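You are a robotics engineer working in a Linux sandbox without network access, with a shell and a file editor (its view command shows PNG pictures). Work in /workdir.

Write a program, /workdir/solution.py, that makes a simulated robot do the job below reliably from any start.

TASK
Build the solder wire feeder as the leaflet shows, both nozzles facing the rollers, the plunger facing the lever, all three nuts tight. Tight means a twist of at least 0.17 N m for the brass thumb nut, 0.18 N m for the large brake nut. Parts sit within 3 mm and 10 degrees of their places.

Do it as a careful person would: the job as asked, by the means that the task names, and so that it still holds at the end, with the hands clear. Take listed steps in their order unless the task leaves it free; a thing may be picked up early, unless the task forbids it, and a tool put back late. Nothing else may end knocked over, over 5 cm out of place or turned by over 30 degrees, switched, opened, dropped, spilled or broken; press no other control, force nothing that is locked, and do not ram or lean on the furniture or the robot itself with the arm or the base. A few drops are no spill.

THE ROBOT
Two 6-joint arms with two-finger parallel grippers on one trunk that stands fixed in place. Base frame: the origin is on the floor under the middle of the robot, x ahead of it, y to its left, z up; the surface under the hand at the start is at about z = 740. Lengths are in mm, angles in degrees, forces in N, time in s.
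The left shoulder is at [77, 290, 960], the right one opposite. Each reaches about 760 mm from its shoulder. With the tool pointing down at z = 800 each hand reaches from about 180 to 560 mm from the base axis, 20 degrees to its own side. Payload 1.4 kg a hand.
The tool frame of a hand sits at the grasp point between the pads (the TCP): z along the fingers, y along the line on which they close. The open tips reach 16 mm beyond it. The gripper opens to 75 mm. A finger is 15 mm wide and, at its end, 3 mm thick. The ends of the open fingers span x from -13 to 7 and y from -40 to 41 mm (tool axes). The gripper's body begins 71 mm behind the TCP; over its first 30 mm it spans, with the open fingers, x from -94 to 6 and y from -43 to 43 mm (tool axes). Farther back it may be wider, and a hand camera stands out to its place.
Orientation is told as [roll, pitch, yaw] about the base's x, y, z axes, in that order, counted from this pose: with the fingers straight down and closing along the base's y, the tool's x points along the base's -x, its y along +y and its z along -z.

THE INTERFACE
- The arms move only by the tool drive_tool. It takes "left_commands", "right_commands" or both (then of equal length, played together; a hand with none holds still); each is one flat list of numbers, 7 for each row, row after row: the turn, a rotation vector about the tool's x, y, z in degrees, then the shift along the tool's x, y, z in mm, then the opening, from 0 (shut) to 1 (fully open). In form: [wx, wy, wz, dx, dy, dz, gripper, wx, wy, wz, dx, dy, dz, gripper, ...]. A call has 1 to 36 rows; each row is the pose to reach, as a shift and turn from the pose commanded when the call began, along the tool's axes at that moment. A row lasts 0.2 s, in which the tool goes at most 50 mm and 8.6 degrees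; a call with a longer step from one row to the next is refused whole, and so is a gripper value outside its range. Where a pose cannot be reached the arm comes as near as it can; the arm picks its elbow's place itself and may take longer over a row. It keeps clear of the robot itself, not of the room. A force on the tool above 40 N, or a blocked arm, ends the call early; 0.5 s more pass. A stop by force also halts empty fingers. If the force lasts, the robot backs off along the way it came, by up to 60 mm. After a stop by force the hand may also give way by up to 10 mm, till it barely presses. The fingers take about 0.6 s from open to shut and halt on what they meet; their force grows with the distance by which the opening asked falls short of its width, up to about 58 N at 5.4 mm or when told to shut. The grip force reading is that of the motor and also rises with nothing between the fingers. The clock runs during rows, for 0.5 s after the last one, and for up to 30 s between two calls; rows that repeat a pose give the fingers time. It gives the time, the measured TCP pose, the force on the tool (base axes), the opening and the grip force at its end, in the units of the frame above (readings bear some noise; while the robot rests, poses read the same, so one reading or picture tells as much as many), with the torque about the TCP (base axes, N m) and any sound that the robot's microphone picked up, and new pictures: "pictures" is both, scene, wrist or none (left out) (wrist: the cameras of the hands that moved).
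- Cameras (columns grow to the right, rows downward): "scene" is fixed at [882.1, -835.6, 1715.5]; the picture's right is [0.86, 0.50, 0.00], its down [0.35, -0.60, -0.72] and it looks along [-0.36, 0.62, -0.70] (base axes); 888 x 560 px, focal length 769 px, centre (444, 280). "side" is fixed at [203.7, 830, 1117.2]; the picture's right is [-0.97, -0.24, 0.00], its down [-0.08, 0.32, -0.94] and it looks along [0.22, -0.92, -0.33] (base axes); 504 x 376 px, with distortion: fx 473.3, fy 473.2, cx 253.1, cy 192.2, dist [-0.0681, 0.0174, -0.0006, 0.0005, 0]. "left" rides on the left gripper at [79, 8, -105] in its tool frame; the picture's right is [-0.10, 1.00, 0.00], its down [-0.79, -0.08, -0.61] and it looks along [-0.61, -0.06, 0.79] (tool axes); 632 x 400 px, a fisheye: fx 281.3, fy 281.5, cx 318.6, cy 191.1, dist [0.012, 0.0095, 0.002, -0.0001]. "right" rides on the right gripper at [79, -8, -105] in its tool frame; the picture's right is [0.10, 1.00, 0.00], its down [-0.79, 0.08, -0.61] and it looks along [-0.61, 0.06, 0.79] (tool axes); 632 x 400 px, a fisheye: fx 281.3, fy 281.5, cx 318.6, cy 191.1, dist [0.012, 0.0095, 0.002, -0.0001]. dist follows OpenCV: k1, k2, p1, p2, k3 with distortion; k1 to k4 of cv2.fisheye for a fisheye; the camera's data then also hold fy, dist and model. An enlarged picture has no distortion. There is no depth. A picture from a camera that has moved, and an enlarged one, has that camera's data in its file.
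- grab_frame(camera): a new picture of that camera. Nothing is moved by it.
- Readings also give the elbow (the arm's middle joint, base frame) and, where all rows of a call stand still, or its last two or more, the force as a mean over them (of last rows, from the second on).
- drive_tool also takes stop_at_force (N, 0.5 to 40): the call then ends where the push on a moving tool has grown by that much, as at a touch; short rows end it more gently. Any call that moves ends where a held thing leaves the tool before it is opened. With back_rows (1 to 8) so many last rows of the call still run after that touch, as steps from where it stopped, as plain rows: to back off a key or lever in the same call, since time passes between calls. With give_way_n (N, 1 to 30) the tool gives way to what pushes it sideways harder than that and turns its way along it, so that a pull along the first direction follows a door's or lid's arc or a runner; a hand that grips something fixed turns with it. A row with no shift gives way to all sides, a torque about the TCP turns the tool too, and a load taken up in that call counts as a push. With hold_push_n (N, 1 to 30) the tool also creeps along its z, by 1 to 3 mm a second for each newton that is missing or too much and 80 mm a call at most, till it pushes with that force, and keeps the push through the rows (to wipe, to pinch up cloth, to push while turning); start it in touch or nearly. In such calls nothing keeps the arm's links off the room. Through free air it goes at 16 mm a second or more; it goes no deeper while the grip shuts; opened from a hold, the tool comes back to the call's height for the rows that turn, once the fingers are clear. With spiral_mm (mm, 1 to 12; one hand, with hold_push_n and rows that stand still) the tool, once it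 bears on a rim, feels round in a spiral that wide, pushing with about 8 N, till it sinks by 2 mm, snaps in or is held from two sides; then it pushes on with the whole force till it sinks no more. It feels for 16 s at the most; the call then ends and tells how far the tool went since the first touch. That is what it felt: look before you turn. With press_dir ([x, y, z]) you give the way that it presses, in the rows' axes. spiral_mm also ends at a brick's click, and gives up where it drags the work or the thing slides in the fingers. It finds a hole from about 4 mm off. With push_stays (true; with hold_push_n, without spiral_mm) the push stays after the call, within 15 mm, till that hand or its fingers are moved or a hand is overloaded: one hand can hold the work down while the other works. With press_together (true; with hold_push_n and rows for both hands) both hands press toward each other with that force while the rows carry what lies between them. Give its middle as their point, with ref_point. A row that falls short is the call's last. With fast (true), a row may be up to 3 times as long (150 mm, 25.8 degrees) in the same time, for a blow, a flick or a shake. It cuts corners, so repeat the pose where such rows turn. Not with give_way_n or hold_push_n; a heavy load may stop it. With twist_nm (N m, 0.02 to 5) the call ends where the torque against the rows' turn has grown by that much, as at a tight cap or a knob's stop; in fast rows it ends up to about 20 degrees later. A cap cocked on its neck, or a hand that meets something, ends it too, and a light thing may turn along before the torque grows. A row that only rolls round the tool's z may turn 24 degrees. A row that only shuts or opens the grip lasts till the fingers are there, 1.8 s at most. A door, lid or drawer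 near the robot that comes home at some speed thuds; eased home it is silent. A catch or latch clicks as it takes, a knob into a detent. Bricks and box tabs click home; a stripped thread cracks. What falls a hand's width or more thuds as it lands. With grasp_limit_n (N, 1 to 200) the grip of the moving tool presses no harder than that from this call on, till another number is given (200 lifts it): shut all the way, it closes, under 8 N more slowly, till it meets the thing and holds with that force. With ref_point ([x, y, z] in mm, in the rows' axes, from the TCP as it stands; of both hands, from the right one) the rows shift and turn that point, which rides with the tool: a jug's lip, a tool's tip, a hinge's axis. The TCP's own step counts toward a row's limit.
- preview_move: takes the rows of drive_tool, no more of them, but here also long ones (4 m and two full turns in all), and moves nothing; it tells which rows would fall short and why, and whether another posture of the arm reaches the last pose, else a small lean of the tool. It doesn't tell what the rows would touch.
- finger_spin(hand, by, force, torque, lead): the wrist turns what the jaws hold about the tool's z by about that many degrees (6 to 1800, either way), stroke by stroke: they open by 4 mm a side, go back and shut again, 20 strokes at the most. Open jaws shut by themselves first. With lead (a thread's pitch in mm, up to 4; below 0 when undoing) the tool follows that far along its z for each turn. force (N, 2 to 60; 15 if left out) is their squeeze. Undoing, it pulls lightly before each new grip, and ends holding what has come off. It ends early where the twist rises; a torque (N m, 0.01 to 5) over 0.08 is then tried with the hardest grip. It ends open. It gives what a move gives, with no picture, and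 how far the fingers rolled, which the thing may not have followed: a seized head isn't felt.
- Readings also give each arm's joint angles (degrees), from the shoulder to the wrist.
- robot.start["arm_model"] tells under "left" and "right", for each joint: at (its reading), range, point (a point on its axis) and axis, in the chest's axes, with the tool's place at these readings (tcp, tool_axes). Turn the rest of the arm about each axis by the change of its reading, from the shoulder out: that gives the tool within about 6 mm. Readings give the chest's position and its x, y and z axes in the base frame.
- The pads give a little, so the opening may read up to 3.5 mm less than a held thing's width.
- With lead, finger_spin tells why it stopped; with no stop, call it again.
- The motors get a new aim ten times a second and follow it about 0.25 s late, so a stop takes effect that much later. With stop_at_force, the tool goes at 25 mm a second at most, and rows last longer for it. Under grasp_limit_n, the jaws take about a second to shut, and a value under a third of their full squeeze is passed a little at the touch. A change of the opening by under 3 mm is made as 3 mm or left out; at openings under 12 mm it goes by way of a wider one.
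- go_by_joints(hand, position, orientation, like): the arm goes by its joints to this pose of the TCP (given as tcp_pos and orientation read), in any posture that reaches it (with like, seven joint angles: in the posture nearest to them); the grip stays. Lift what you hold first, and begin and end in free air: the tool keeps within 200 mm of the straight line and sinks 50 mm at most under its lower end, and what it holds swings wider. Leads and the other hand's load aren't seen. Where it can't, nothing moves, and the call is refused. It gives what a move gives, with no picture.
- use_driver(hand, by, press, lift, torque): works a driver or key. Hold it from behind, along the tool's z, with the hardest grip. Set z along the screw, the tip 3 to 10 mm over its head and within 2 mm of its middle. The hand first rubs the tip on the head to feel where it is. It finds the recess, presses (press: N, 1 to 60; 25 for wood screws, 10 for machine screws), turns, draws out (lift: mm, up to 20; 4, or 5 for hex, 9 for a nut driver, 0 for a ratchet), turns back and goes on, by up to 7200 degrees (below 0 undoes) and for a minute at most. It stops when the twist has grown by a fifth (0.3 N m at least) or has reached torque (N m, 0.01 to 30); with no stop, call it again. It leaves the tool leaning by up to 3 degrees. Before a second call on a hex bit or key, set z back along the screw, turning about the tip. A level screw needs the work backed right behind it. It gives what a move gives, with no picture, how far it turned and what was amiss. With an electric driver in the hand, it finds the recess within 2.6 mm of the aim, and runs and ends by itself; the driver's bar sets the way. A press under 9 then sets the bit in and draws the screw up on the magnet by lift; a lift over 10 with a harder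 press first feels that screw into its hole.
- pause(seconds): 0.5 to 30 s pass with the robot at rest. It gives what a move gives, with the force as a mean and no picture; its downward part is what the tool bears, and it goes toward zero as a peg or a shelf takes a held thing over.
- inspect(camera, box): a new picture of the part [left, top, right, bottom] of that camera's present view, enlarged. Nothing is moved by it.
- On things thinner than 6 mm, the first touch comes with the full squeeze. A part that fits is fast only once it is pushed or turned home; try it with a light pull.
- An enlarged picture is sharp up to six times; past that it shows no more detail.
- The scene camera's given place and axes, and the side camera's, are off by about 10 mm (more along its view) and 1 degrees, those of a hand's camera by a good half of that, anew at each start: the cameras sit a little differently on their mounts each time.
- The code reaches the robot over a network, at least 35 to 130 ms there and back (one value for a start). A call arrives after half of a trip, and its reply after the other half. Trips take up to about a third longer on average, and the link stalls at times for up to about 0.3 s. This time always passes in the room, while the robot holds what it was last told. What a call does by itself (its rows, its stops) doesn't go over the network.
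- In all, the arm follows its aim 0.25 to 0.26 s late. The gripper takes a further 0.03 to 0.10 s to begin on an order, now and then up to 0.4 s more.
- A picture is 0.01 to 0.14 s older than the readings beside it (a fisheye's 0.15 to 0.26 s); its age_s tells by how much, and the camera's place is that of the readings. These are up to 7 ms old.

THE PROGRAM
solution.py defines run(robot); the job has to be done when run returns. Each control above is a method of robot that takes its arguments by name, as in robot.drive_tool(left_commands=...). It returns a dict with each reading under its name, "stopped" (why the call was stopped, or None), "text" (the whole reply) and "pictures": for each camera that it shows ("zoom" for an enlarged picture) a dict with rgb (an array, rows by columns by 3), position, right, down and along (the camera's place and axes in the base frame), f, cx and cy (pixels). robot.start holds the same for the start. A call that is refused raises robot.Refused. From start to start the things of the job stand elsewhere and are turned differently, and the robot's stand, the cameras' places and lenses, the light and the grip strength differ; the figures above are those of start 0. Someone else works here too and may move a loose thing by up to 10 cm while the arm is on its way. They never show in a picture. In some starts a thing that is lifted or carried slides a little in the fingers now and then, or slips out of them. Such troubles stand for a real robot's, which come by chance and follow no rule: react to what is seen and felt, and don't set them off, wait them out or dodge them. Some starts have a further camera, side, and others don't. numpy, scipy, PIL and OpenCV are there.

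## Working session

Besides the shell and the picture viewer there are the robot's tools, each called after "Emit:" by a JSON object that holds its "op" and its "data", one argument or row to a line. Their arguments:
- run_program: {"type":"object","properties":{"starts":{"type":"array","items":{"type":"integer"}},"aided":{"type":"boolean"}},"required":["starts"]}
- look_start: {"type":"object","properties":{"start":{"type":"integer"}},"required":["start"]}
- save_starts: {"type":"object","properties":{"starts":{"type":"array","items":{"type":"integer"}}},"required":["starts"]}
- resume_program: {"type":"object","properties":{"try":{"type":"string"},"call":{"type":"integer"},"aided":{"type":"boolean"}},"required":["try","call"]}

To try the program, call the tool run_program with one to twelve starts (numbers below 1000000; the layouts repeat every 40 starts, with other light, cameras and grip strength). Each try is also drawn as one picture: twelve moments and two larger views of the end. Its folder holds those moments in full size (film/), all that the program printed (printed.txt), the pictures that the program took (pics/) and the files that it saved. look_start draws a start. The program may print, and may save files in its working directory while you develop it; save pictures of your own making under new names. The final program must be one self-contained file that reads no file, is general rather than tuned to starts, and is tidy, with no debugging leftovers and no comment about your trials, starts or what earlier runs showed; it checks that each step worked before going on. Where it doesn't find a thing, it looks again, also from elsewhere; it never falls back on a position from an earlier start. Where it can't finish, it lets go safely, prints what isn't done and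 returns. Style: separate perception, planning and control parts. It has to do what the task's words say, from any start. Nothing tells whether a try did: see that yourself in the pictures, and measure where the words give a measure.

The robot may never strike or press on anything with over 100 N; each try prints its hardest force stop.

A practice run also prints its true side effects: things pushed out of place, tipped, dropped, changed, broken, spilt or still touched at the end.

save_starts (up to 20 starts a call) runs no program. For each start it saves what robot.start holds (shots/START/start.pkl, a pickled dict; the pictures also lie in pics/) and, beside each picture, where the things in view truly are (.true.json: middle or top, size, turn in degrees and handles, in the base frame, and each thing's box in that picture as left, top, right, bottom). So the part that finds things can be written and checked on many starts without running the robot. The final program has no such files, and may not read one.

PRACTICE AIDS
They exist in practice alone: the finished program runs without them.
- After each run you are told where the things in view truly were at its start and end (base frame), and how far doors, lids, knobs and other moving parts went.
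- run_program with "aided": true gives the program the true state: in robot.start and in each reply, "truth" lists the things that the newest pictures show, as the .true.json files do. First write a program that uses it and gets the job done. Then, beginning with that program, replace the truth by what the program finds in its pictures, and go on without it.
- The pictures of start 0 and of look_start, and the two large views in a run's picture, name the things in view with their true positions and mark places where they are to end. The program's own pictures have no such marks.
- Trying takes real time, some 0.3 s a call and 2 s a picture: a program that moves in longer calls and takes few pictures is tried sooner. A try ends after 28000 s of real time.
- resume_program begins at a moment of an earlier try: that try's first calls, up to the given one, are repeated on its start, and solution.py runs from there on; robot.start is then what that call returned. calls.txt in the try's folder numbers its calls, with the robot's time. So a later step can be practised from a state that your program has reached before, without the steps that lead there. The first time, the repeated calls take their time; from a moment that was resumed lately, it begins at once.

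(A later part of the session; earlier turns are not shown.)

```bash
cd /workdir; ls; wc -l src/*.py dev/*.py; cat dev/build.sh; cat src/a_geometry.py src/b_models.py
```

```text
dev
pics
runs
shots
solution.py
src
start0
   194 src/a_geometry.py
   138 src/b_models.py
    67 src/c_kinematics.py
   231 src/d_edges.py
   183 src/e_world.py
   197 src/f_planning.py
   139 src/g_arm.py
   181 src/h_skills.py
    10 dev/a1.py
    27 dev/a10.py
     7 dev/a11.py
    22 dev/a12.py
    19 dev/a13.py
    33 dev/a2.py
    23 dev/a3.py
    15 dev/a4.py
    22 dev/a5.py
    10 dev/a6.py
    14 dev/a7.py
    24 dev/a8.py
    22 dev/a9.py
    48 dev/common.py
   116 dev/hook.py
    25 dev/kfit.py
    74 dev/lib0.py
    16 dev/mont.py
    20 dev/ortho.py
    18 dev/plot.py
    11 dev/tab.py
  1906 total
#!/bin/bash
# build.sh [final | experiment.py]
cd /workdir
python3 - "$@" <<'PY'
import sys,glob,re
s='\n\n'.join(open(f).read() for f in sorted(glob.glob('src/*.py')))
if sys.argv[1:]==['final']: s=re.sub(r'(?m)^ *note\(.*\n','',s)
else: s+=open('dev/hook.py').read()+''.join('\n\n'+open(f).read() for f in sys.argv[1:])
open('solution.py','w').write(s); exec(compile(s,'solution.py','exec'),{'__name__':'__main__'}); print('built',len(s.split('\n')),'lines')
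PY
import itertools
from dataclasses import dataclass
from functools import cache, cached_property

import cv2
import numpy as np
from scipy.optimize import least_squares
from scipy.spatial import ConvexHull
from scipy.spatial.transform import Rotation

# =============================================================================
# Geometry: poses are 4x4 matrices, lengths in mm, angles in degrees
# =============================================================================

inv = np.linalg.inv
norm = np.linalg.norm


def shift(x=0.0, y=0.0, z=0.0):
    pose = np.eye(4)
    pose[:3, 3] = x, y, z
    return pose


def _turn(i, j, angle):
    pose = np.tile(np.eye(4), np.shape(angle) + (1, 1))
    c, s = np.cos(np.radians(angle)), np.sin(np.radians(angle))
    pose[..., i, i], pose[..., i, j], pose[..., j, i], pose[..., j, j] = c, -s, s, c
    return pose


def rot_x(angle):
    return _turn(1, 2, angle)


def rot_y(angle):
    return _turn(2, 0, angle)


def rot_z(angle):
    return _turn(0, 1, angle)


def make_pose(axes, origin):
    pose = shift(*origin)
    u, _, v = np.linalg.svd(np.asarray(axes, float)[:3, :3])
    pose[:3, :3] = u @ v
    return pose


def from_twist(twist):
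    """Pose from a shift and a rotation vector, or many poses from as many rows."""
    twist = np.asarray(twist, float)
    pose = np.tile(np.eye(4), twist.shape[:-1] + (1, 1))
    pose[..., :3, 3] = twist[..., :3]
    pose[..., :3, :3] = Rotation.from_rotvec(twist[..., 3:], degrees=True).as_matrix()
    return pose


def to_twist(pose):
    return np.concatenate([pose[..., :3, 3], Rotation.from_matrix(pose[..., :3, :3]).as_rotvec(degrees=True)], -1)


def carried(covariance, pose):
    """The covariance of a twist, told in the frame of a pose that rides along with it."""
    back = inv(pose)
    adjoint = np.kron(np.eye(2), back[:3, :3])
    adjoint[:3, 3:] = np.radians(np.cross(back[:3, 3], back[:3, :3].T).T)
    return adjoint @ covariance @ adjoint.T


def spread_of(across, up, tilt, yaw):
    return np.diag(np.square([across, across, up, tilt, tilt, yaw], dtype=float))


def apply(pose, points):
    origin = pose[:, None, :3, 3] if pose.ndim == 3 else pose[:3, 3]
    return np.asarray(points, float) @ pose[..., :3, :3].swapaxes(-1, -2) + origin


def between(start, goal, pace):
    """Poses along a straight line, at most pace mm and a few degrees apart."""
    turn, way = to_twist(inv(start) @ goal)[3:], goal[:3, 3] - start[:3, 3]
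    count = int(max(norm(way) / pace, norm(turn) / min(pace / 2, 6))) + 1
    return [shift(*way * k / count) @ start @ from_twist(np.r_[0, 0, 0, turn * k / count]) for k in range(1, count + 1)]


def yaw_of(pose):
    return np.degrees(np.arctan2(pose[1, 0] - pose[0, 1], pose[0, 0] + pose[1, 1]))


def tilt_of(pose):
    return np.degrees(np.arccos(np.clip(pose[2, 2], -1, 1)))


def wrap(angle, period=360.0):
    return (angle + period / 2) % period - period / 2


class Solid:
    """A convex body, with sample points along its edges."""

    def __init__(self, points, crease=35.0, weight=1.0):
        hull = ConvexHull(np.asarray(points, float))
        self.points = hull.points[hull.vertices]
        self.planes = hull.equations[np.unique(hull.equations.round(4), axis=0, return_index=True)[1]]
        self.centre = (self.points.min(0) + self.points.max(0)) / 2
        self.radius = norm(self.points - self.centre, axis=1).max()
        face, corner = np.nonzero(hull.neighbors > np.arange(len(hull.neighbors))[:, None])
        first, second = hull.equations[face, :3], hull.equations[hull.neighbors[face, corner], :3]
        bend = (first * second).sum(1)
        start = hull.points[hull.simplices[face, (corner + 1) % 3]]
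        span = hull.points[hull.simplices[face, (corner + 2) % 3]] - start
        length = norm(span, axis=1)
        count = np.where(bend < 0.99999, np.ceil(length / 0.8), 0).astype(int) * (weight > 0)
        edge = np.repeat(np.arange(len(count)), count)
        along = (np.arange(len(edge)) - (np.cumsum(count) - count)[edge] + 0.5) / count[edge]
        self.samples = np.c_[start[edge] + along[:, None] * span[edge], span[edge] / count[edge, None],
                             first[edge], second[edge], bend[edge] < np.cos(np.radians(crease)),
                             np.full(len(edge), weight)]

    def distance(self, points):
        """Lower bound of each point's distance, negative inside."""
        return (points @ self.planes[:, :3].T + self.planes[:, 3]).max(1)

    def hides(self, eye, points, margin):
        """Which points the body, grown by margin, hides from the eye."""
        rays = points - eye
        nearest = np.clip(rays @ (self.centre - eye) / (rays * rays).sum(1), 0, 1)
        hidden = norm(eye + nearest[:, None] * rays - self.centre, axis=1) < self.radius + abs(margin)
        height = self.planes[:, :3] @ eye + self.planes[:, 3] - margin
        rate = rays[hidden] @ self.planes[:, :3].T + 1e-12
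        crossing = -height / rate
        enter = np.where(rate < 0, crossing, 0).max(1)
        hidden[hidden] = enter < np.where(rate > 0, np.minimum(crossing, 1), 1).min(1)
        return hidden


class Mark:
    """A line on a surface, such as the rim of a hole."""

    def __init__(self, corners, normal=(0, 0, 1), weight=1.0, closed=True):
        corners, rows = np.array([*corners, *corners[:closed]], float), []
        for a, b in zip(corners, corners[1:]):
            count = int(np.ceil(norm(b - a) / 0.8))
            rows += [np.r_[a + (b - a) * (k + 0.5) / count, (b - a) / count, normal, normal, 1, weight]
                     for k in range(count)]
        self.samples = np.array(rows)


def circle(radius, z, x=0.0, y=0.0, sides=None):
    sides = sides or 4 * int(np.ceil(3.5 * np.sqrt(radius)))
    angle = np.arange(sides) * 2 * np.pi / sides
    radius = radius * (1 + (np.pi / sides) ** 2 / 3)
    return np.c_[x + radius * np.cos(angle), y + radius * np.sin(angle), np.full(sides, z)]


def turned(profile, x=0.0, y=0.0):
    """Points of a body of revolution from (radius, z) pairs."""
    sides = len(circle(max(r for r, _ in profile), 0))
    return np.vstack([circle(r, z, x, y, sides) for r, z in profile])


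def block(xs, ys, zs, rounding=0.0):
    """Points of a box, its edges rounded."""
    corners = np.array(list(itertools.product(*[(a + rounding, b - rounding) for a, b in (xs, ys, zs)])))
    if not rounding:
        return corners
    ball = np.vstack([circle(np.cos(a), np.sin(a), sides=16) for a in np.radians(np.arange(-90, 91, 22.5))])
    return (corners[:, None] + rounding * ball.round(6)).reshape(-1, 3)


class Shape:
    """A rigid thing made of solids and marks."""

    def __init__(self, *pieces):
        self.solids = [p for p in pieces if isinstance(p, Solid)]
        self.samples = np.vstack([p.samples for p in pieces])
        self.piece = np.repeat(np.arange(len(pieces)), [len(p.samples) for p in pieces])
        self.points = np.vstack([s.points for s in self.solids] or [self.samples[:, :3]])

    def hides(self, eye, points, margin):
        return np.any([np.zeros(len(points))] + [s.hides(eye, points, margin) for s in self.solids], axis=0)

    def distance(self, points):
        return np.min([s.distance(points) for s in self.solids], axis=0)

    def facing(self, eye):
        """Indices of the samples on outlines and on creases turned toward the eye."""
        sight = eye - self.samples[:, :3]
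        sight /= norm(sight, axis=1)[:, None]
        first, second = (sight * self.samples[:, 6:9]).sum(1), (sight * self.samples[:, 9:12]).sum(1)
        crease = (self.samples[:, 12] > 0) & (np.minimum(first, second) > 0.12)
        return np.flatnonzero((first * second < 0) | crease)
# =============================================================================
# Models: the feeder as the leaflet shows it, and the gripper
# =============================================================================

def pin(x, y, radius, height, tip, taper):
    return Solid(turned([(radius, 0), (radius, height - taper), (tip, height)], x, y))


def square(half, z, x=0.0, y=0.0):
    return np.array([(x + a * half, y + b * half, z) for a, b in ((1, 1), (-1, 1), (-1, -1), (1, -1))])


# The housing's frame lies in the middle of its deck, x pointing away from the spool stud.
HOUSING = Shape(
    Solid(block((-125, 125), (-52, 52), (-32, -4), 4.0), weight=0.3),
    Solid(block((-123, 123), (-50, 50), (-4, 0), 1.0), weight=0.6),
    pin(-88, 20, 3.92, 60.2, 2.85, 1.5),
    pin(-24, -18, 2.92, 40, 2, 1.5),
    pin(106, 18, 2.92, 40, 2, 1.5),
    pin(-1, 14.5, 2.6, 12, 1.4, 2),
    pin(81, 14.5, 3, 14, 1.8, 2),
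    *[pin(x, y, 2, 9, 0.8, 2) for x, y in ((1, 0), (11, 0), (69, 0), (79, 0), (-4, 35), (8, 35))],
    Solid(turned([(7, 0), (7, 7.4), (6.4, 8)], 40, -14.5), crease=50),
    Solid(np.vstack([square(h, z, 40, -14.5) for h, z in ((3.5, 8), (3.5, 23), (2, 25))]), crease=20),
    *[Mark(circle(2.95, 0.2, x, y)) for x in (-116, 116) for y in (-43, 43)],
)


def ring(radius, height, *rims):
    return Shape(Solid(turned([(radius, 0), (radius, height)])), *[Mark(circle(r, height)) for r in rims])


def thumb_nut(radius, hub, bore):
    return Shape(Solid(turned([(radius, 5.9), (radius, 14)]), crease=100, weight=0.3),
                 Solid(turned([(radius - 0.9, 14), (radius - 0.9, 15)]), weight=0),
                 Solid(turned([(hub, 0), (hub, 5.9)]), weight=0.5),
                 Mark(circle(radius - 0.9, 15)), Mark(circle(bore, 15), weight=2))


@dataclass(eq=False)
class Kind:
    """A sort of part. Its frame lies in the middle of its underside."""
    name: str
    shape: Shape
    top: float                  # height of its top face
    symmetry: float             # turn after which it looks the same, 0 if round
    colour: tuple               # ranges of hue, saturation and value on its top face
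    spots: tuple                # where on the top face that colour is


def around(radius):
    return (radius, 0), (0, radius), (-radius, 0), (0, -radius)


ANY_HUE = (0, 360)
BASE = Kind("housing", HOUSING, 0, 360, (ANY_HUE, (0, 0.35), (0.1, 1)), around(30))
DRIVE = Kind("drive roller", Shape(
    Solid(turned([(13.5, 0), (14, 0.5), (14, 6), (13, 7)]), weight=0.6),
    Solid(turned([(13, 7), (14, 8), (14, 13.5), (13.5, 14)]), weight=0.6),
    Mark(square(3.85, 14), weight=2)), 14, 90, (ANY_HUE, (0, 0.3), (0.15, 1)), around(9))
LEVER = Kind("pinch lever", Shape(
    Solid(block((-49.85, 49.85), (-6.8, 6.8), (0.2, 7.85))), Solid(turned([(3, 8), (3, 22), (1.5, 25.2)])),
    Mark(circle(3.6, 8, -41)), Mark(circle(3.6, 8, 41))), 8, 180, ((15, 60), (0.3, 1), (0.3, 1)), around(5))
PINCH = Kind("pinch roller", ring(13.5, 14, 8, 3.3), 14, 0, (ANY_HUE, (0, 0.5), (0, 0.55)), around(11))
SPRING = Kind("spring block", Shape(
    Solid(block((-11, 11), (-7, 7), (0, 20))),
    Solid(apply(shift(0, 0, 4) @ rot_x(90), turned([(3.4, 7), (3.4, 9)])), weight=0),
    Solid(apply(shift(0, 0, 4) @ rot_x(90), turned([(3, 9), (3, 11.5), (2.5, 12)])))),
    20, 360, ((-20, 15), (0.3, 1), (0.2, 1)), around(4))
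GUIDE = Kind("wire guide", Shape(
    Solid(block((-10, 10), (-6, 6), (0, 22))),
    Solid(apply(shift(0, 0, 15) @ rot_y(90), turned([(2.8, 10), (2.8, 13), (1.2, 20)]))),
    Mark(apply(shift(0, 0, 15) @ rot_y(-90), circle(2.1, 10.2)), (-1, 0, 0))),
    22, 360, ((195, 240), (0.3, 1), (0.3, 1)), around(3.5))
SLEEVE = Kind("spacer sleeve", ring(7.5, 27, 3.4), 27, 0, (ANY_HUE, (0, 0.25), (0.45, 1)), around(5.4))
COVER = Kind("cover", Shape(
    Solid(block((-79, 79), (-28, 28), (0, 5))), Mark(circle(4, 5, -65, -18)), Mark(circle(4, 5, 65, 18))),
    5, 180, ((20, 80), (0.15, 0.9), (0.2, 1)), around(18))
BRASS_NUT = Kind("brass nut", thumb_nut(12.2, 7, 3.3), 15, 0, ((20, 75), (0.15, 1), (0.15, 1)), around(7.5))
DISC = Kind("brake disc", ring(20, 9, 4.5), 9, 0, ((0, 45), (0.2, 0.9), (0.15, 1)), around(12))
SPOOL = Kind("spool", Shape(
    Solid(turned([(26, 0), (26, 2)]), weight=0.6), Solid(turned([(22, 2), (22, 30)]), crease=100, weight=0.3),
    Solid(turned([(26, 30), (26, 32)])), Mark(circle(20, 32.35)), Mark(circle(4.75, 32))),
    32, 0, ((50, 100), (0.2, 1), (0.3, 1)), around(23))
COLLAR = Kind("pressure collar", ring(11, 10, 4.5), 10, 0, (ANY_HUE, (0, 0.25), (0.35, 1)), around(7.7))
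BRAKE_NUT = Kind("brake nut", thumb_nut(16.7, 8.3, 4.3), 15, 0, (ANY_HUE, (0, 0.45), (0, 0.65)), around(10))
TRAY = Kind("tray", Shape(
    Solid(np.vstack([turned([(8, 0.5), (8, 9)], x, y) for x in (-111, 111) for y in (-86, 86)]), crease=100)),
    9, 180, (ANY_HUE, (0, 1), (0, 1)), around(50))

TABLE, TRAY_FLOOR, COVER_RESTS, DECK = 740.0, 744.0, 752.0, 774.0


@dataclass(eq=False)
class Step:
    """One part of the leaflet."""
    kind: Kind
    seat: np.ndarray            # its place in the housing's frame
    entry: float                # how far above that it meets the tips of its pins
    pitch: float = 0.0          # of the thread, for a nut


LEAFLET = (
    Step(DRIVE, shift(40, -14.5, 8), 17),
    Step(LEVER, shift(40, 14.5, 0), 14),
    Step(SPRING, shift(2, 35, 0), 9),
    Step(PINCH, shift(40, 14.5, 8), 17),
    Step(GUIDE, shift(6, 0, 0), 9),
    Step(GUIDE, shift(74, 0, 0) @ rot_z(180), 9),
    Step(SLEEVE, shift(-24, -18, 0), 40),
    Step(SLEEVE, shift(106, 18, 0), 40),
    Step(COVER, shift(41, 0, 27), 13),
    Step(BRASS_NUT, shift(-24, -18, 32), 8, 1.0),
    Step(BRASS_NUT, shift(106, 18, 32), 8, 1.0),
    Step(DISC, shift(-88, 20, 0), 60),
    Step(SPOOL, shift(-88, 20, 9), 51),
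    Step(COLLAR, shift(-88, 20, 41), 19),
    Step(BRAKE_NUT, shift(-88, 20, 51), 9, 1.25),
)

# The hand in the tool's frame. A finger's sections: z, x of its back edge, thickness.
FINGER_SECTIONS = ((16, -4.2, 2.8), (1.7, -17.1, 5.3), (-11.6, -29.1, 7.6), (-30.3, -47, 15.2), (-48, -72, 23),
                   (-54, -94, 26), (-80, -94, 28))
FINGERS = {side: Shape(*[Solid([(x, side * y, z) for z, back, thick in pair for x in (6.8, back) for y in (0, thick)])
                         for pair in zip(FINGER_SECTIONS, FINGER_SECTIONS[1:])]) for side in (1, -1)}
PALM = Shape(Solid(block((-94, 6), (-45, 45), (-200, -68))))
CAMERA_BODY = Shape(Solid(block((68, 104), (-24, 24), (-132, -96))))


def finger_outline(opening):
    """The fingers' silhouette as the hand's own camera sees it."""
    line = np.array([(7.03, 15.18, -30.29), (6.73, 7.59, -11.59), (6.57, 2.76, 16.0), (5.76, 0.1, 16.09),
                     (-4.33, 0, 15.83), (-17.13, 0, 1.66), (-40.76, 1.63, -24.52)]) + (0, opening / 2, 0)
    return Shape(*[Mark(line * (1, side, 1), (0.7, 0, -0.7), closed=False) for side in (1, -1)])


def gripper_blockers(tool, opening, margin):
    return [(FINGERS[side], tool @ shift(0, side * opening / 2), margin) for side in FINGERS] + [(PALM, tool, margin)]
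```

```bash
cd /workdir; cat src/c_kinematics.py src/g_arm.py src/h_skills.py dev/hook.py
```

```text
# =============================================================================
# Kinematics of an arm; all functions take many postures at once
# =============================================================================

DOWN = np.diag([-1.0, 1.0, -1.0, 1.0])
UPPER_ARM, FOREARM, WRIST, HAND = 264.0, (-60, 0, 245), 74.73, (43.75, 0, 165.8)
STRAIGHT = np.degrees(np.arctan2(-FOREARM[0], FOREARM[2]))
LOWEST = np.array([-140, -80, STRAIGHT + 18, -86, 6, -116])
HIGHEST = np.array([165, 110, 165, 86, 174, 116])
FRICTION_LAG = np.array([0.08, 0.24, 0.14, 0.46, 0.52, 0.53])
BACKLASH = np.array([0.15, 0.03, 0.02, 0.03, 0.1, 0.06])


def shoulder(side):
    return np.array([59.76, 300.0 * side, 960.28])


def bearing(side, point):
    x, y = point[:2] - shoulder(side)[:2]
    return np.degrees(np.arctan2(y, x))


def pointing(yaw, tilt):
    """The tool's orientation, its fingers tilted from the vertical toward the heading yaw."""
    return rot_z(yaw) @ rot_y(-tilt) @ DOWN


def forward(side, joints):
    q = np.moveaxis(joints, -1, 0)
    return (shift(*shoulder(side)) @ rot_z(-side * q[0]) @ shift(20) @ rot_y(q[1]) @ shift(z=UPPER_ARM)
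            @ rot_y(q[2]) @ shift(*FOREARM) @ rot_y(q[3]) @ shift(z=WRIST)
            @ rot_x(side * (90 - q[4])) @ rot_z(-side * q[5]) @ shift(*HAND))


def inverse(side, tools, offsets=None):
    """Joint angles for tool poses. Given the joints' offsets from their readings, they stop at the limits."""
    def angle(y, x):
        return np.degrees(np.arctan2(y, x))

    lowest, highest = (LOWEST - 18, HIGHEST + 18) if offsets is None else (LOWEST + offsets, HIGHEST + offsets)
    x, y, z = np.moveaxis(tools[..., :3, 3] - tools[..., :3, :3] @ HAND - shoulder(side), -1, 0)
    heading = angle(y, x)
    axes = rot_z(-heading) @ tools
    pitch = angle(axes[..., 0, 2], axes[..., 2, 2]) % 360
    axes = rot_y(-pitch) @ axes
    out = np.hypot(x, y) - 20 - WRIST * np.sin(np.radians(pitch))
    up = z - WRIST * np.cos(np.radians(pitch))
    fore = norm(FOREARM)
    cosine = (out ** 2 + up ** 2 - UPPER_ARM ** 2 - fore ** 2) / (2 * UPPER_ARM * fore)
    bend = np.arccos(np.clip(cosine, -1, np.cos(np.radians(lowest[2] - STRAIGHT))))
    lean = angle(out, up) - angle(fore * np.sin(bend), UPPER_ARM + fore * np.cos(bend))
    elbow = np.degrees(bend) + STRAIGHT
    joints = (-side * heading, lean, elbow, pitch - lean - elbow,
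              90 - side * angle(-axes[..., 1, 2], axes[..., 2, 2]), -side * angle(-axes[..., 0, 1], axes[..., 0, 0]))
    return np.clip(np.stack(joints, -1), lowest, highest)


def joint_room(joints):
    """Degrees left before the nearest limit."""
    return np.minimum(joints - LOWEST, HIGHEST - joints).min(-1)


def sag(joints):
    """How far the arm's weight bends the joints beyond their readings."""
    q = np.radians(np.moveaxis(joints, -1, 0))
    pitch, none = q[1] + q[2] + q[3], 0 * q[0]
    return np.stack([none, 0.34 * np.sin(q[1]), none, 0.44 * np.sin(pitch), -0.2 * np.cos(q[4]) * np.cos(pitch), none], -1)
# =============================================================================
# Control: one arm
# =============================================================================

class Setback(Exception):
    """A step did not work out; it may when tried again."""


class Arm:
    """An arm with its hand camera. Poses here are true ones: the readings, corrected by what is known of their errors."""

    FULL_OPENING = 75.0
    SMALLEST_MOVE = np.array([0.02, 0.02, 0.03, 0.04, 0.05, 0.2])

    def __init__(self, robot, name):
        self.robot, self.name, self.side = robot, name, 1 if name == "left" else -1
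        self.lens = robot.start["pictures"][name]
        self.errors = np.zeros(12)
        self.play = np.zeros(6)
        self.aim = self._read_pose(robot.start)
        self.joints = inverse(self.side, self.aim)
        self.jaws = self.FULL_OPENING
        self.held = None
        self.grasp = np.eye(4)
        axes = np.transpose([self.lens[axis] for axis in ("right", "down", "along")])
        self.given_mount = inv(self.aim) @ make_pose(axes, self.lens["position"])
        self._read(robot.start)

    # ----- readings

    def _read_pose(self, reply):
        turn = Rotation.from_euler("xyz", reply[f"{self.name}_orientation"], degrees=True)
        return make_pose(turn.as_matrix(), reply[f"{self.name}_tcp_pos"]) @ DOWN

    def _read(self, reply):
        self._pass_through(inverse(self.side, self._read_pose(reply)))
        self.opening = reply[f"{self.name}_opening"]
        self.force = np.array(reply[f"{self.name}_contact_force"])
        self.torque = np.array(reply[f"{self.name}_ft_torque"])

    def _pass_through(self, joints):
        self.play = np.clip(self.play + (joints - self.joints) / BACKLASH, -1, 1)
        self.joints = joints

    def tool_at(self, joints, errors=None):
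        return forward(self.side, joints + sag(joints) + (self.errors if errors is None else errors)[:6])

    def camera_with(self, errors):
        return self.tool_at(self.joints - BACKLASH * self.play, errors) @ self.given_mount @ from_twist(errors[6:])

    @property
    def mount(self):
        return self.given_mount @ from_twist(self.errors[6:])

    @property
    def tool(self):
        return self.tool_at(self.joints - BACKLASH * self.play)

    @property
    def camera(self):
        return self.tool @ self.mount

    def joints_for(self, tools):
        """The readings at which the tool truly has these poses."""
        joints = inverse(self.side, tools, self.errors[:6])
        return joints - sag(joints) - self.errors[:6]

    def room_at(self, tools):
        return joint_room(inverse(self.side, tools, self.errors[:6]) - self.errors[:6])

    # ----- camera

    def look(self, points, border=6):
        """An enlarged picture that takes in these points of the camera's frame."""
        lens = self.lens
        radius = np.maximum(norm(points[:, :2], axis=1), 1e-6)
        angle = np.arctan2(radius, points[:, 2])
        angle *= 1 + lens["dist"][0] * angle ** 2
        pixels = lens["f"] * points[:, :2] * (angle / radius)[:, None] + (lens["cx"], lens["cy"])
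        rows, columns = np.shape(lens["rgb"])[:2]
        first, last = np.array([columns / 2 - 210, 0]), np.array([columns / 2 + 210, rows])
        low, high = np.clip([pixels.min(0) - border, pixels.max(0) + border], first, last)
        half = np.clip((high - low).max() / 2, 53, 170)
        middle = np.clip((low + high) / 2, first + half, last - half)
        box = [float(v) for v in np.r_[middle - half, middle + half]]
        return Picture(self.robot.inspect(camera=self.name, box=box)["pictures"]["zoom"])

    # ----- motion

    def follow(self, path, jaws=None, rest=3, **stops):
        """Drive through postures, one a row, leading each joint by its friction and backlash. Gives the reason for a stop."""
        self.jaws = self.jaws if jaws is None else min(jaws, self.FULL_OPENING)
        motors, aims, play = [], [], self.play
        for before, joints in zip([self.joints - BACKLASH * play, *path], path):
            way = np.clip((joints - before) / self.SMALLEST_MOVE, -1, 1)
            play = np.clip(play + 2 * way * (np.abs(way) == 1), -1, 1)
            motors.append(joints + BACKLASH * play)
            aims.append(forward(self.side, motors[-1] + FRICTION_LAG * way))
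        for first in range(0, len(aims), 24):
            last = first + 24 >= len(aims)
            reply = self._drive(aims[first:first + 24] + [aims[-1]] * rest * last, **stops)
            if not reply["stopped"]:
                for joints in motors[first:first + 24][:-1]:
                    self._pass_through(joints)
            self._read(reply)
            if reply["stopped"]:
                self.aim = self._read_pose(reply)
                return reply["stopped"]
        return None

    def _drive(self, aims, **stops):
        rows = np.c_[np.roll(to_twist(inv(self.aim) @ np.array(aims)), 3, axis=1),
                     np.full(len(aims), self.jaws / self.FULL_OPENING)]
        reply = self.robot.drive_tool(**{f"{self.name}_commands": rows.ravel().tolist()}, **stops)
        self.aim = aims[-1]
        return reply

    def set_jaws(self, opening, rows=4, **options):
        self.jaws = min(opening, self.FULL_OPENING)
        self._read(self._drive([self.aim] * rows, **options))

    def glide(self, *goals, pace=8.0, **options):
        """Move the tool along straight lines, pace mm a row."""
        tools = [pose for a, b in zip([self.tool, *goals], goals) for pose in between(a, b, pace)]
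        return self.follow(self.joints_for(np.array(tools)), **options)

    def underside(self, tool):
        """Height of the lowest point of the fingers and of what they hold."""
        points = [FINGERTIP] if self.held is None else apply(self.grasp, self.held.kind.shape.points)
        return apply(tool, points)[:, 2].min()

    def travel(self, goal, **options):
        """Go up, swing over and come down to a pose."""
        tool = self.tool
        up, over = (shift(z=max(CRUISE - self.underside(pose), 0)) @ pose for pose in (tool, goal))
        tools = between(tool, up, 18) + swing(self.side, up, over) + between(over, goal, 18)
        stopped = self.follow(self.joints_for(np.array(tools)), **options)
        if stopped:
            raise Setback(f"the {self.name} arm was stopped on its way: {stopped}")
# =============================================================================
# Control: the job
# =============================================================================

FRESH_GRASP = (1.2, 0.5, 1.2, 1, 1.5, 2)
SAME_GRASP = (0.4, 0.3, 0.4, 0.1, 0.15, 0.1)


def alike(pose, model, kind):
    """A part's pose, turned to that one of its like poses which is nearest to the model."""
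    turn = yaw_of(inv(pose) @ model)
    return pose @ rot_z(turn - wrap(turn, kind.symmetry) if kind.symmetry else turn)


def upright(pose):
    return shift(*pose[:3, 3]) @ rot_z(yaw_of(pose))


class Fitter:
    def __init__(self, robot):
        self.arms = [Arm(robot, "left"), Arm(robot, "right")]
        self.world = World(self.arms)
        self.parked = set()

    def use(self, arm):
        """Clear the way for one arm."""
        for other in set(self.arms) - self.parked - {arm}:
            other.travel(park_pose(other), rest=0)
        self.parked = set(self.arms) - {arm}

    # ----- finding things

    def view(self, arm, point, distance, turn=0.0):
        self.use(arm)
        arm.travel(view_pose(arm, np.array([*point[:2], COVER_RESTS]), distance, turn), jaws=arm.FULL_OPENING)

    def look_around(self, arm, wanted):
        picture = arm.look(np.array([(-0.55, -0.3, 1), (0.55, -0.3, 1)]))
        self.world.discover(arm, picture, [thing for thing in wanted if not thing.known])
        self.world.map_ground(arm, picture)

    def search(self, thing, near):
        """Look for a thing from one place after another, beginning near a point."""
        points = [near[:2], *itertools.product((330, 480, 620), (-400, -200, 0, 200, 400))]
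        for point in sorted(points, key=lambda p: norm(np.subtract(p, near[:2]))):
            for turn in (0, 45):
                if thing.known:
                    return
                arm = self.arms[0 if point[1] >= 0 else 1]
                self.view(arm, point, 360, turn * arm.side)
                self.look_around(arm, [thing])
        if not thing.known:
            raise Setback(f"the {thing.kind.name} is nowhere to be seen")

    def survey(self):
        world = self.world
        for arm, tray in zip(self.arms, world.trays):
            middle = world.pose(world.housing)[:2, 3] if world.housing.known else (400, 0)
            self.view(arm, middle, 380)
            calibrated = world.sight_fingers(arm)
            self.look_around(arm, [world.housing]) if not world.housing.known else world.sight(arm, world.housing)
            self.search(world.housing, middle)
            for turn in (-65, 65):
                self.view(arm, world.pose(world.housing)[:2, 3], 270, turn * arm.side)
                calibrated = calibrated or world.sight_fingers(arm)
                world.sight(arm, world.housing)
            self.view(arm, (350, 130 * arm.side), 380)
            self.look_around(arm, [])
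            self.view(arm, (490, 320 * arm.side), 400)
            self.look_around(arm, [tray])
            if tray.known:
                self.view(arm, world.pose(tray)[:2, 3], 340)
            self.look_around(arm, [tray] + [part for part in world.parts if part.kind is not COVER])
        for part in world.parts:
            self.search(part, (600, 0))

    # ----- carrying

    def pick(self, leg, thing):
        arm, world, kind = leg.arm, self.world, thing.kind
        self.use(arm)
        tip = apply(leg.grip.tool, FINGERTIP)[2]
        hover = shift(z=kind.shape.points[:, 2].max() - tip + 18)
        arm.travel(hover @ leg.start @ leg.grip.tool, jaws=leg.grip.width + 14)
        for attempt in range(5):
            seen = world.sight(arm, thing)
            if seen is None:
                thing.known = False
                raise Setback(f"the {kind.name} is not where it was")
            seen = alike(upright(seen), leg.start, kind)
            goal = seen @ leg.grip.tool
            error = to_twist(inv(arm.tool) @ goal)
            note("pick", attempt, error)
            if norm(error[:3]) < 1.3 and norm(error[3:]) < 2.5:
                break
            way = [shift(z=arm.tool[2, 3] - goal[2, 3] - 8) @ goal, goal] if attempt == 0 else [goal]
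            if arm.glide(*way, pace=5, stop_at_force=12):
                raise Setback(f"the fingers met something beside the {kind.name}")
        grasp = inv(arm.tool) @ seen
        arm.set_jaws(0, 6)
        note("closed", arm.opening, arm.force)
        arm.held, arm.grasp = thing, shift(y=-grasp[1, 3]) @ grasp
        arm.glide(shift(z=28) @ arm.tool)
        if abs(arm.opening + 1 - leg.grip.width) > 4 or not world.sight_held(arm, FRESH_GRASP):
            raise Setback(f"the {kind.name} is not in the fingers")
        note("grasp", to_twist(leg.grip.tool @ arm.grasp))

    def let_go(self, arm, width):
        arm.set_jaws(width + 7)
        arm.held = None
        arm.glide(shift(z=30) @ arm.tool, pace=6)

    def set_down(self, leg, thing):
        arm = leg.arm
        arm.travel(shift(z=12) @ leg.end @ inv(arm.grasp))
        self.world.sight_held(arm, SAME_GRASP)
        stopped = arm.glide(shift(z=-2) @ leg.end @ inv(arm.grasp), pace=2, stop_at_force=6)
        note("set down", stopped, to_twist(inv(leg.end) @ arm.tool @ arm.grasp), arm.force)
        self.world.put(thing, leg.end, 2, 1, 2)
        self.let_go(arm, leg.grip.width + 4)

    def align(self, leg, step):
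        arm, world = leg.arm, self.world
        for attempt in range(7):
            housing = world.sight(arm, world.housing)
            if housing is None or not world.sight_held(arm, SAME_GRASP):
                raise Setback("the part or the housing is out of sight")
            seat = alike(housing @ step.seat, arm.tool @ arm.grasp, step.kind)
            above = seat @ shift(z=step.entry + 2.5)
            error = inv(above) @ arm.tool @ arm.grasp
            ends = np.outer((-0.8, 0.8), (step.kind.shape.points[:, 0].min(), 0, 0))
            note("align", attempt, to_twist(error))
            if norm((apply(error, ends) - ends)[:, :2], axis=1).max() < 0.6 and abs(error[2, 3]) < 1.5 and tilt_of(error) < 1:
                break
            arm.glide(above @ inv(arm.grasp), pace=2.5)
        return seat

    def insert(self, leg, thing, step):
        arm, world = leg.arm, self.world
        arm.travel(shift(z=step.entry + 10) @ leg.end @ inv(arm.grasp))
        for attempt in range(4):
            seat = self.align(leg, step)
            stopped = arm.glide(seat @ shift(z=step.entry - 4 if step.pitch else -1) @ inv(arm.grasp), pace=2, stop_at_force=10)
            error = to_twist(inv(seat) @ arm.tool @ arm.grasp)
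            note("down", stopped, error, arm.force)
            if error[2] < step.entry - 2.5 or step.pitch:
                break
            arm.glide(seat @ shift(z=step.entry + 7) @ inv(arm.grasp))
        if step.pitch:
            return
        self.let_go(arm, leg.grip.width)
        thing.seat = step.seat
        arm.set_jaws(60)
        seen = world.sight_seated(arm, thing, step.seat, step.entry + 1)
        note("seated", None if seen is None else to_twist(inv(step.seat) @ seen))

    def fit(self, step):
        world = self.world
        for attempt in range(6):
            loose = [part for part in world.parts if part.kind is step.kind and part.seat is None]
            for part in loose:
                self.search(part, world.pose(part)[:2, 3])
            thing = loose[0]
            leg = plan_leg(world, thing, step)
            note("leg", leg)
            try:
                self.pick(leg, thing)
            except Setback as setback:
                print(setback)
                leg.arm.held = None
                continue
            if leg.final:
                return self.insert(leg, thing, step)
            self.set_down(leg, thing)


def run(robot):
    fitter = Fitter(robot)
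    fitter.survey()
    for step in LEAFLET[:10]:
        fitter.fit(step)


# ---------------------------------------------------------------- dev hook
import time as _time, pickle as _pickle, os as _os, traceback as _tb
np.set_printoptions(suppress=True, linewidth=220, precision=2)
_S = dict(calls=0, t=0.0, n=0, t0=_time.time(), log=None)


def note(*a):
    def f(x):
        if isinstance(x, Leg):
            t = x.end @ x.grip.tool
            return (f"{x.arm.name} w{x.grip.width} tilt{180 - tilt_of(t):.0f} tip{apply(x.grip.tool, FINGERTIP).round()} final={x.final} cost{x.cost:.2f} "
                    f"to{x.end[:3, 3].round()} q{x.arm.joints_for(x.start @ x.grip.tool).round()}->{x.arm.joints_for(t).round()}")
        return f"{x:.2f}" if isinstance(x, float) else str(x)
    if _S['log'] is None:
        _S['log'] = open('log.txt', 'w')
    print(f"[{_S['calls']} {_S['t']:.0f}s {_time.time() - _S['t0']:.0f}r]", *map(f, a), file=_S['log'], flush=True)


class _Robot:
    def __init__(s, r):
        s.r, s.start, s.Refused = r, r.start, r.Refused

    def __getattr__(s, n):
        def call(**k):
            _S['calls'] += 1
            r = getattr(s.r, n)(**k)
            _S['t'] = r.get('t', _S['t'])
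            if 't' in r:
                _S['last'] = r
            extra = [l for l in r.get('text', '').split('\n') if l and not l.startswith(('t:', 'left_', 'right_', 'chest', 'left joints', 'right joints'))]
            if extra and n not in ('inspect', 'grab_frame'):
                note('  TEXT', n, ' | '.join(extra)[:400])
            return r
        return call


_locate = locate


def locate(pictures, shape, guesses, doubt, blockers=(), tries=40, finalists=3):
    fit = _locate(pictures, shape, guesses, doubt, blockers, tries, finalists)
    name = next((k for k, v in globals().items() if isinstance(v, Kind) and v.shape is shape), 'other')
    import sys
    who = sys._getframe(1).f_code.co_name
    if who == '_confirm' and fit.support < 0.5:
        return fit
    _S['n'] += 1
    pic = pictures[0]
    im = np.ascontiguousarray(pic.rgb[:, :, ::-1])
    o = Outline(pic, shape, fit.pose, blockers)
    if len(o):
        o.match(np.full(len(o), 1.2))
        for u, e, t in zip(o.pixels, o.misfit(fit.pose), o.trust):
            cv2.circle(im, tuple(np.round(u * 8).astype(int).tolist()), 7, (0, 255, 0) if abs(e) < 1 and t > .2 else (0, 0, 255), -1, cv2.LINE_AA, 3)
    _os.makedirs('fits', exist_ok=True)
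    cv2.imwrite(f"fits/{_S['n']:03d}.jpg", im[::-1, ::-1])
    note(f"    fit#{_S['n']} {who} {name} s={fit.support:.2f} n={fit.count}")
    return fit


def _save(f, tag):
    w = f.world
    _pickle.dump(dict(state=w.state, cov=w.covariance, things=[{k: v for k, v in vars(t).items() if k != 'kind'} for t in w.things], rests=w.cover_rests, bare=w.bare,
                      arms=[{k: (w.things.index(v) if isinstance(v, Thing) else v) for k, v in vars(a).items() if k not in ('robot', 'errors')} for a in f.arms],
                      parked=[a in f.parked for a in f.arms]), open(f'ck{_S["calls"]}.pkl', 'wb'))
    note('=====', tag, 'checkpoint', _S['calls'])


def _load(robot, path):
    d = _pickle.load(open(path, 'rb'))
    robot.start = dict(robot.start, pictures={a['name']: a['lens'] for a in d['arms']})
    for a in d['arms']:
        n = a['name']
        for k, v in ((n + '_orientation', [0, 0, 0]), (n + '_tcp_pos', [300, 0, 900]), (n + '_opening', 0), (n + '_contact_force', [0] * 3), (n + '_ft_torque', [0] * 3), (n + '_finger_force', 0)):
            robot.start.setdefault(k, v)
    f = Fitter(robot)
    w = f.world
    w.state[:] = d['state']
    w.covariance, w.cover_rests, w.bare = d['cov'], d['rests'], d['bare']
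    for t, v in zip(w.things, d['things']):
        vars(t).update(v)
    for a, v in zip(f.arms, d['arms']):
        vars(a).update(v)
        a.held = None if v['held'] is None else w.things[v['held']]
    f.parked = {a for a, p in zip(f.arms, d['parked']) if p}
    _S['calls'] = int(path.split('ck')[-1][:-4])
    return f


_fit = Fitter.fit


def _fit_step(self, step):
    _save(self, f'step {LEAFLET.index(step)} {step.kind.name}')
    return _fit(self, step)


Fitter.fit = _fit_step
_run, _print = run, print


def print(*a, **k):
    if 'file' not in k:
        note('PRINT', *a)
    _print(*a, **k)


def run(robot):
    try:
        (experiment if 'experiment' in globals() else _run)(_Robot(robot))
    except Exception:
        note(_tb.format_exc())
        raise
    note('END')
```

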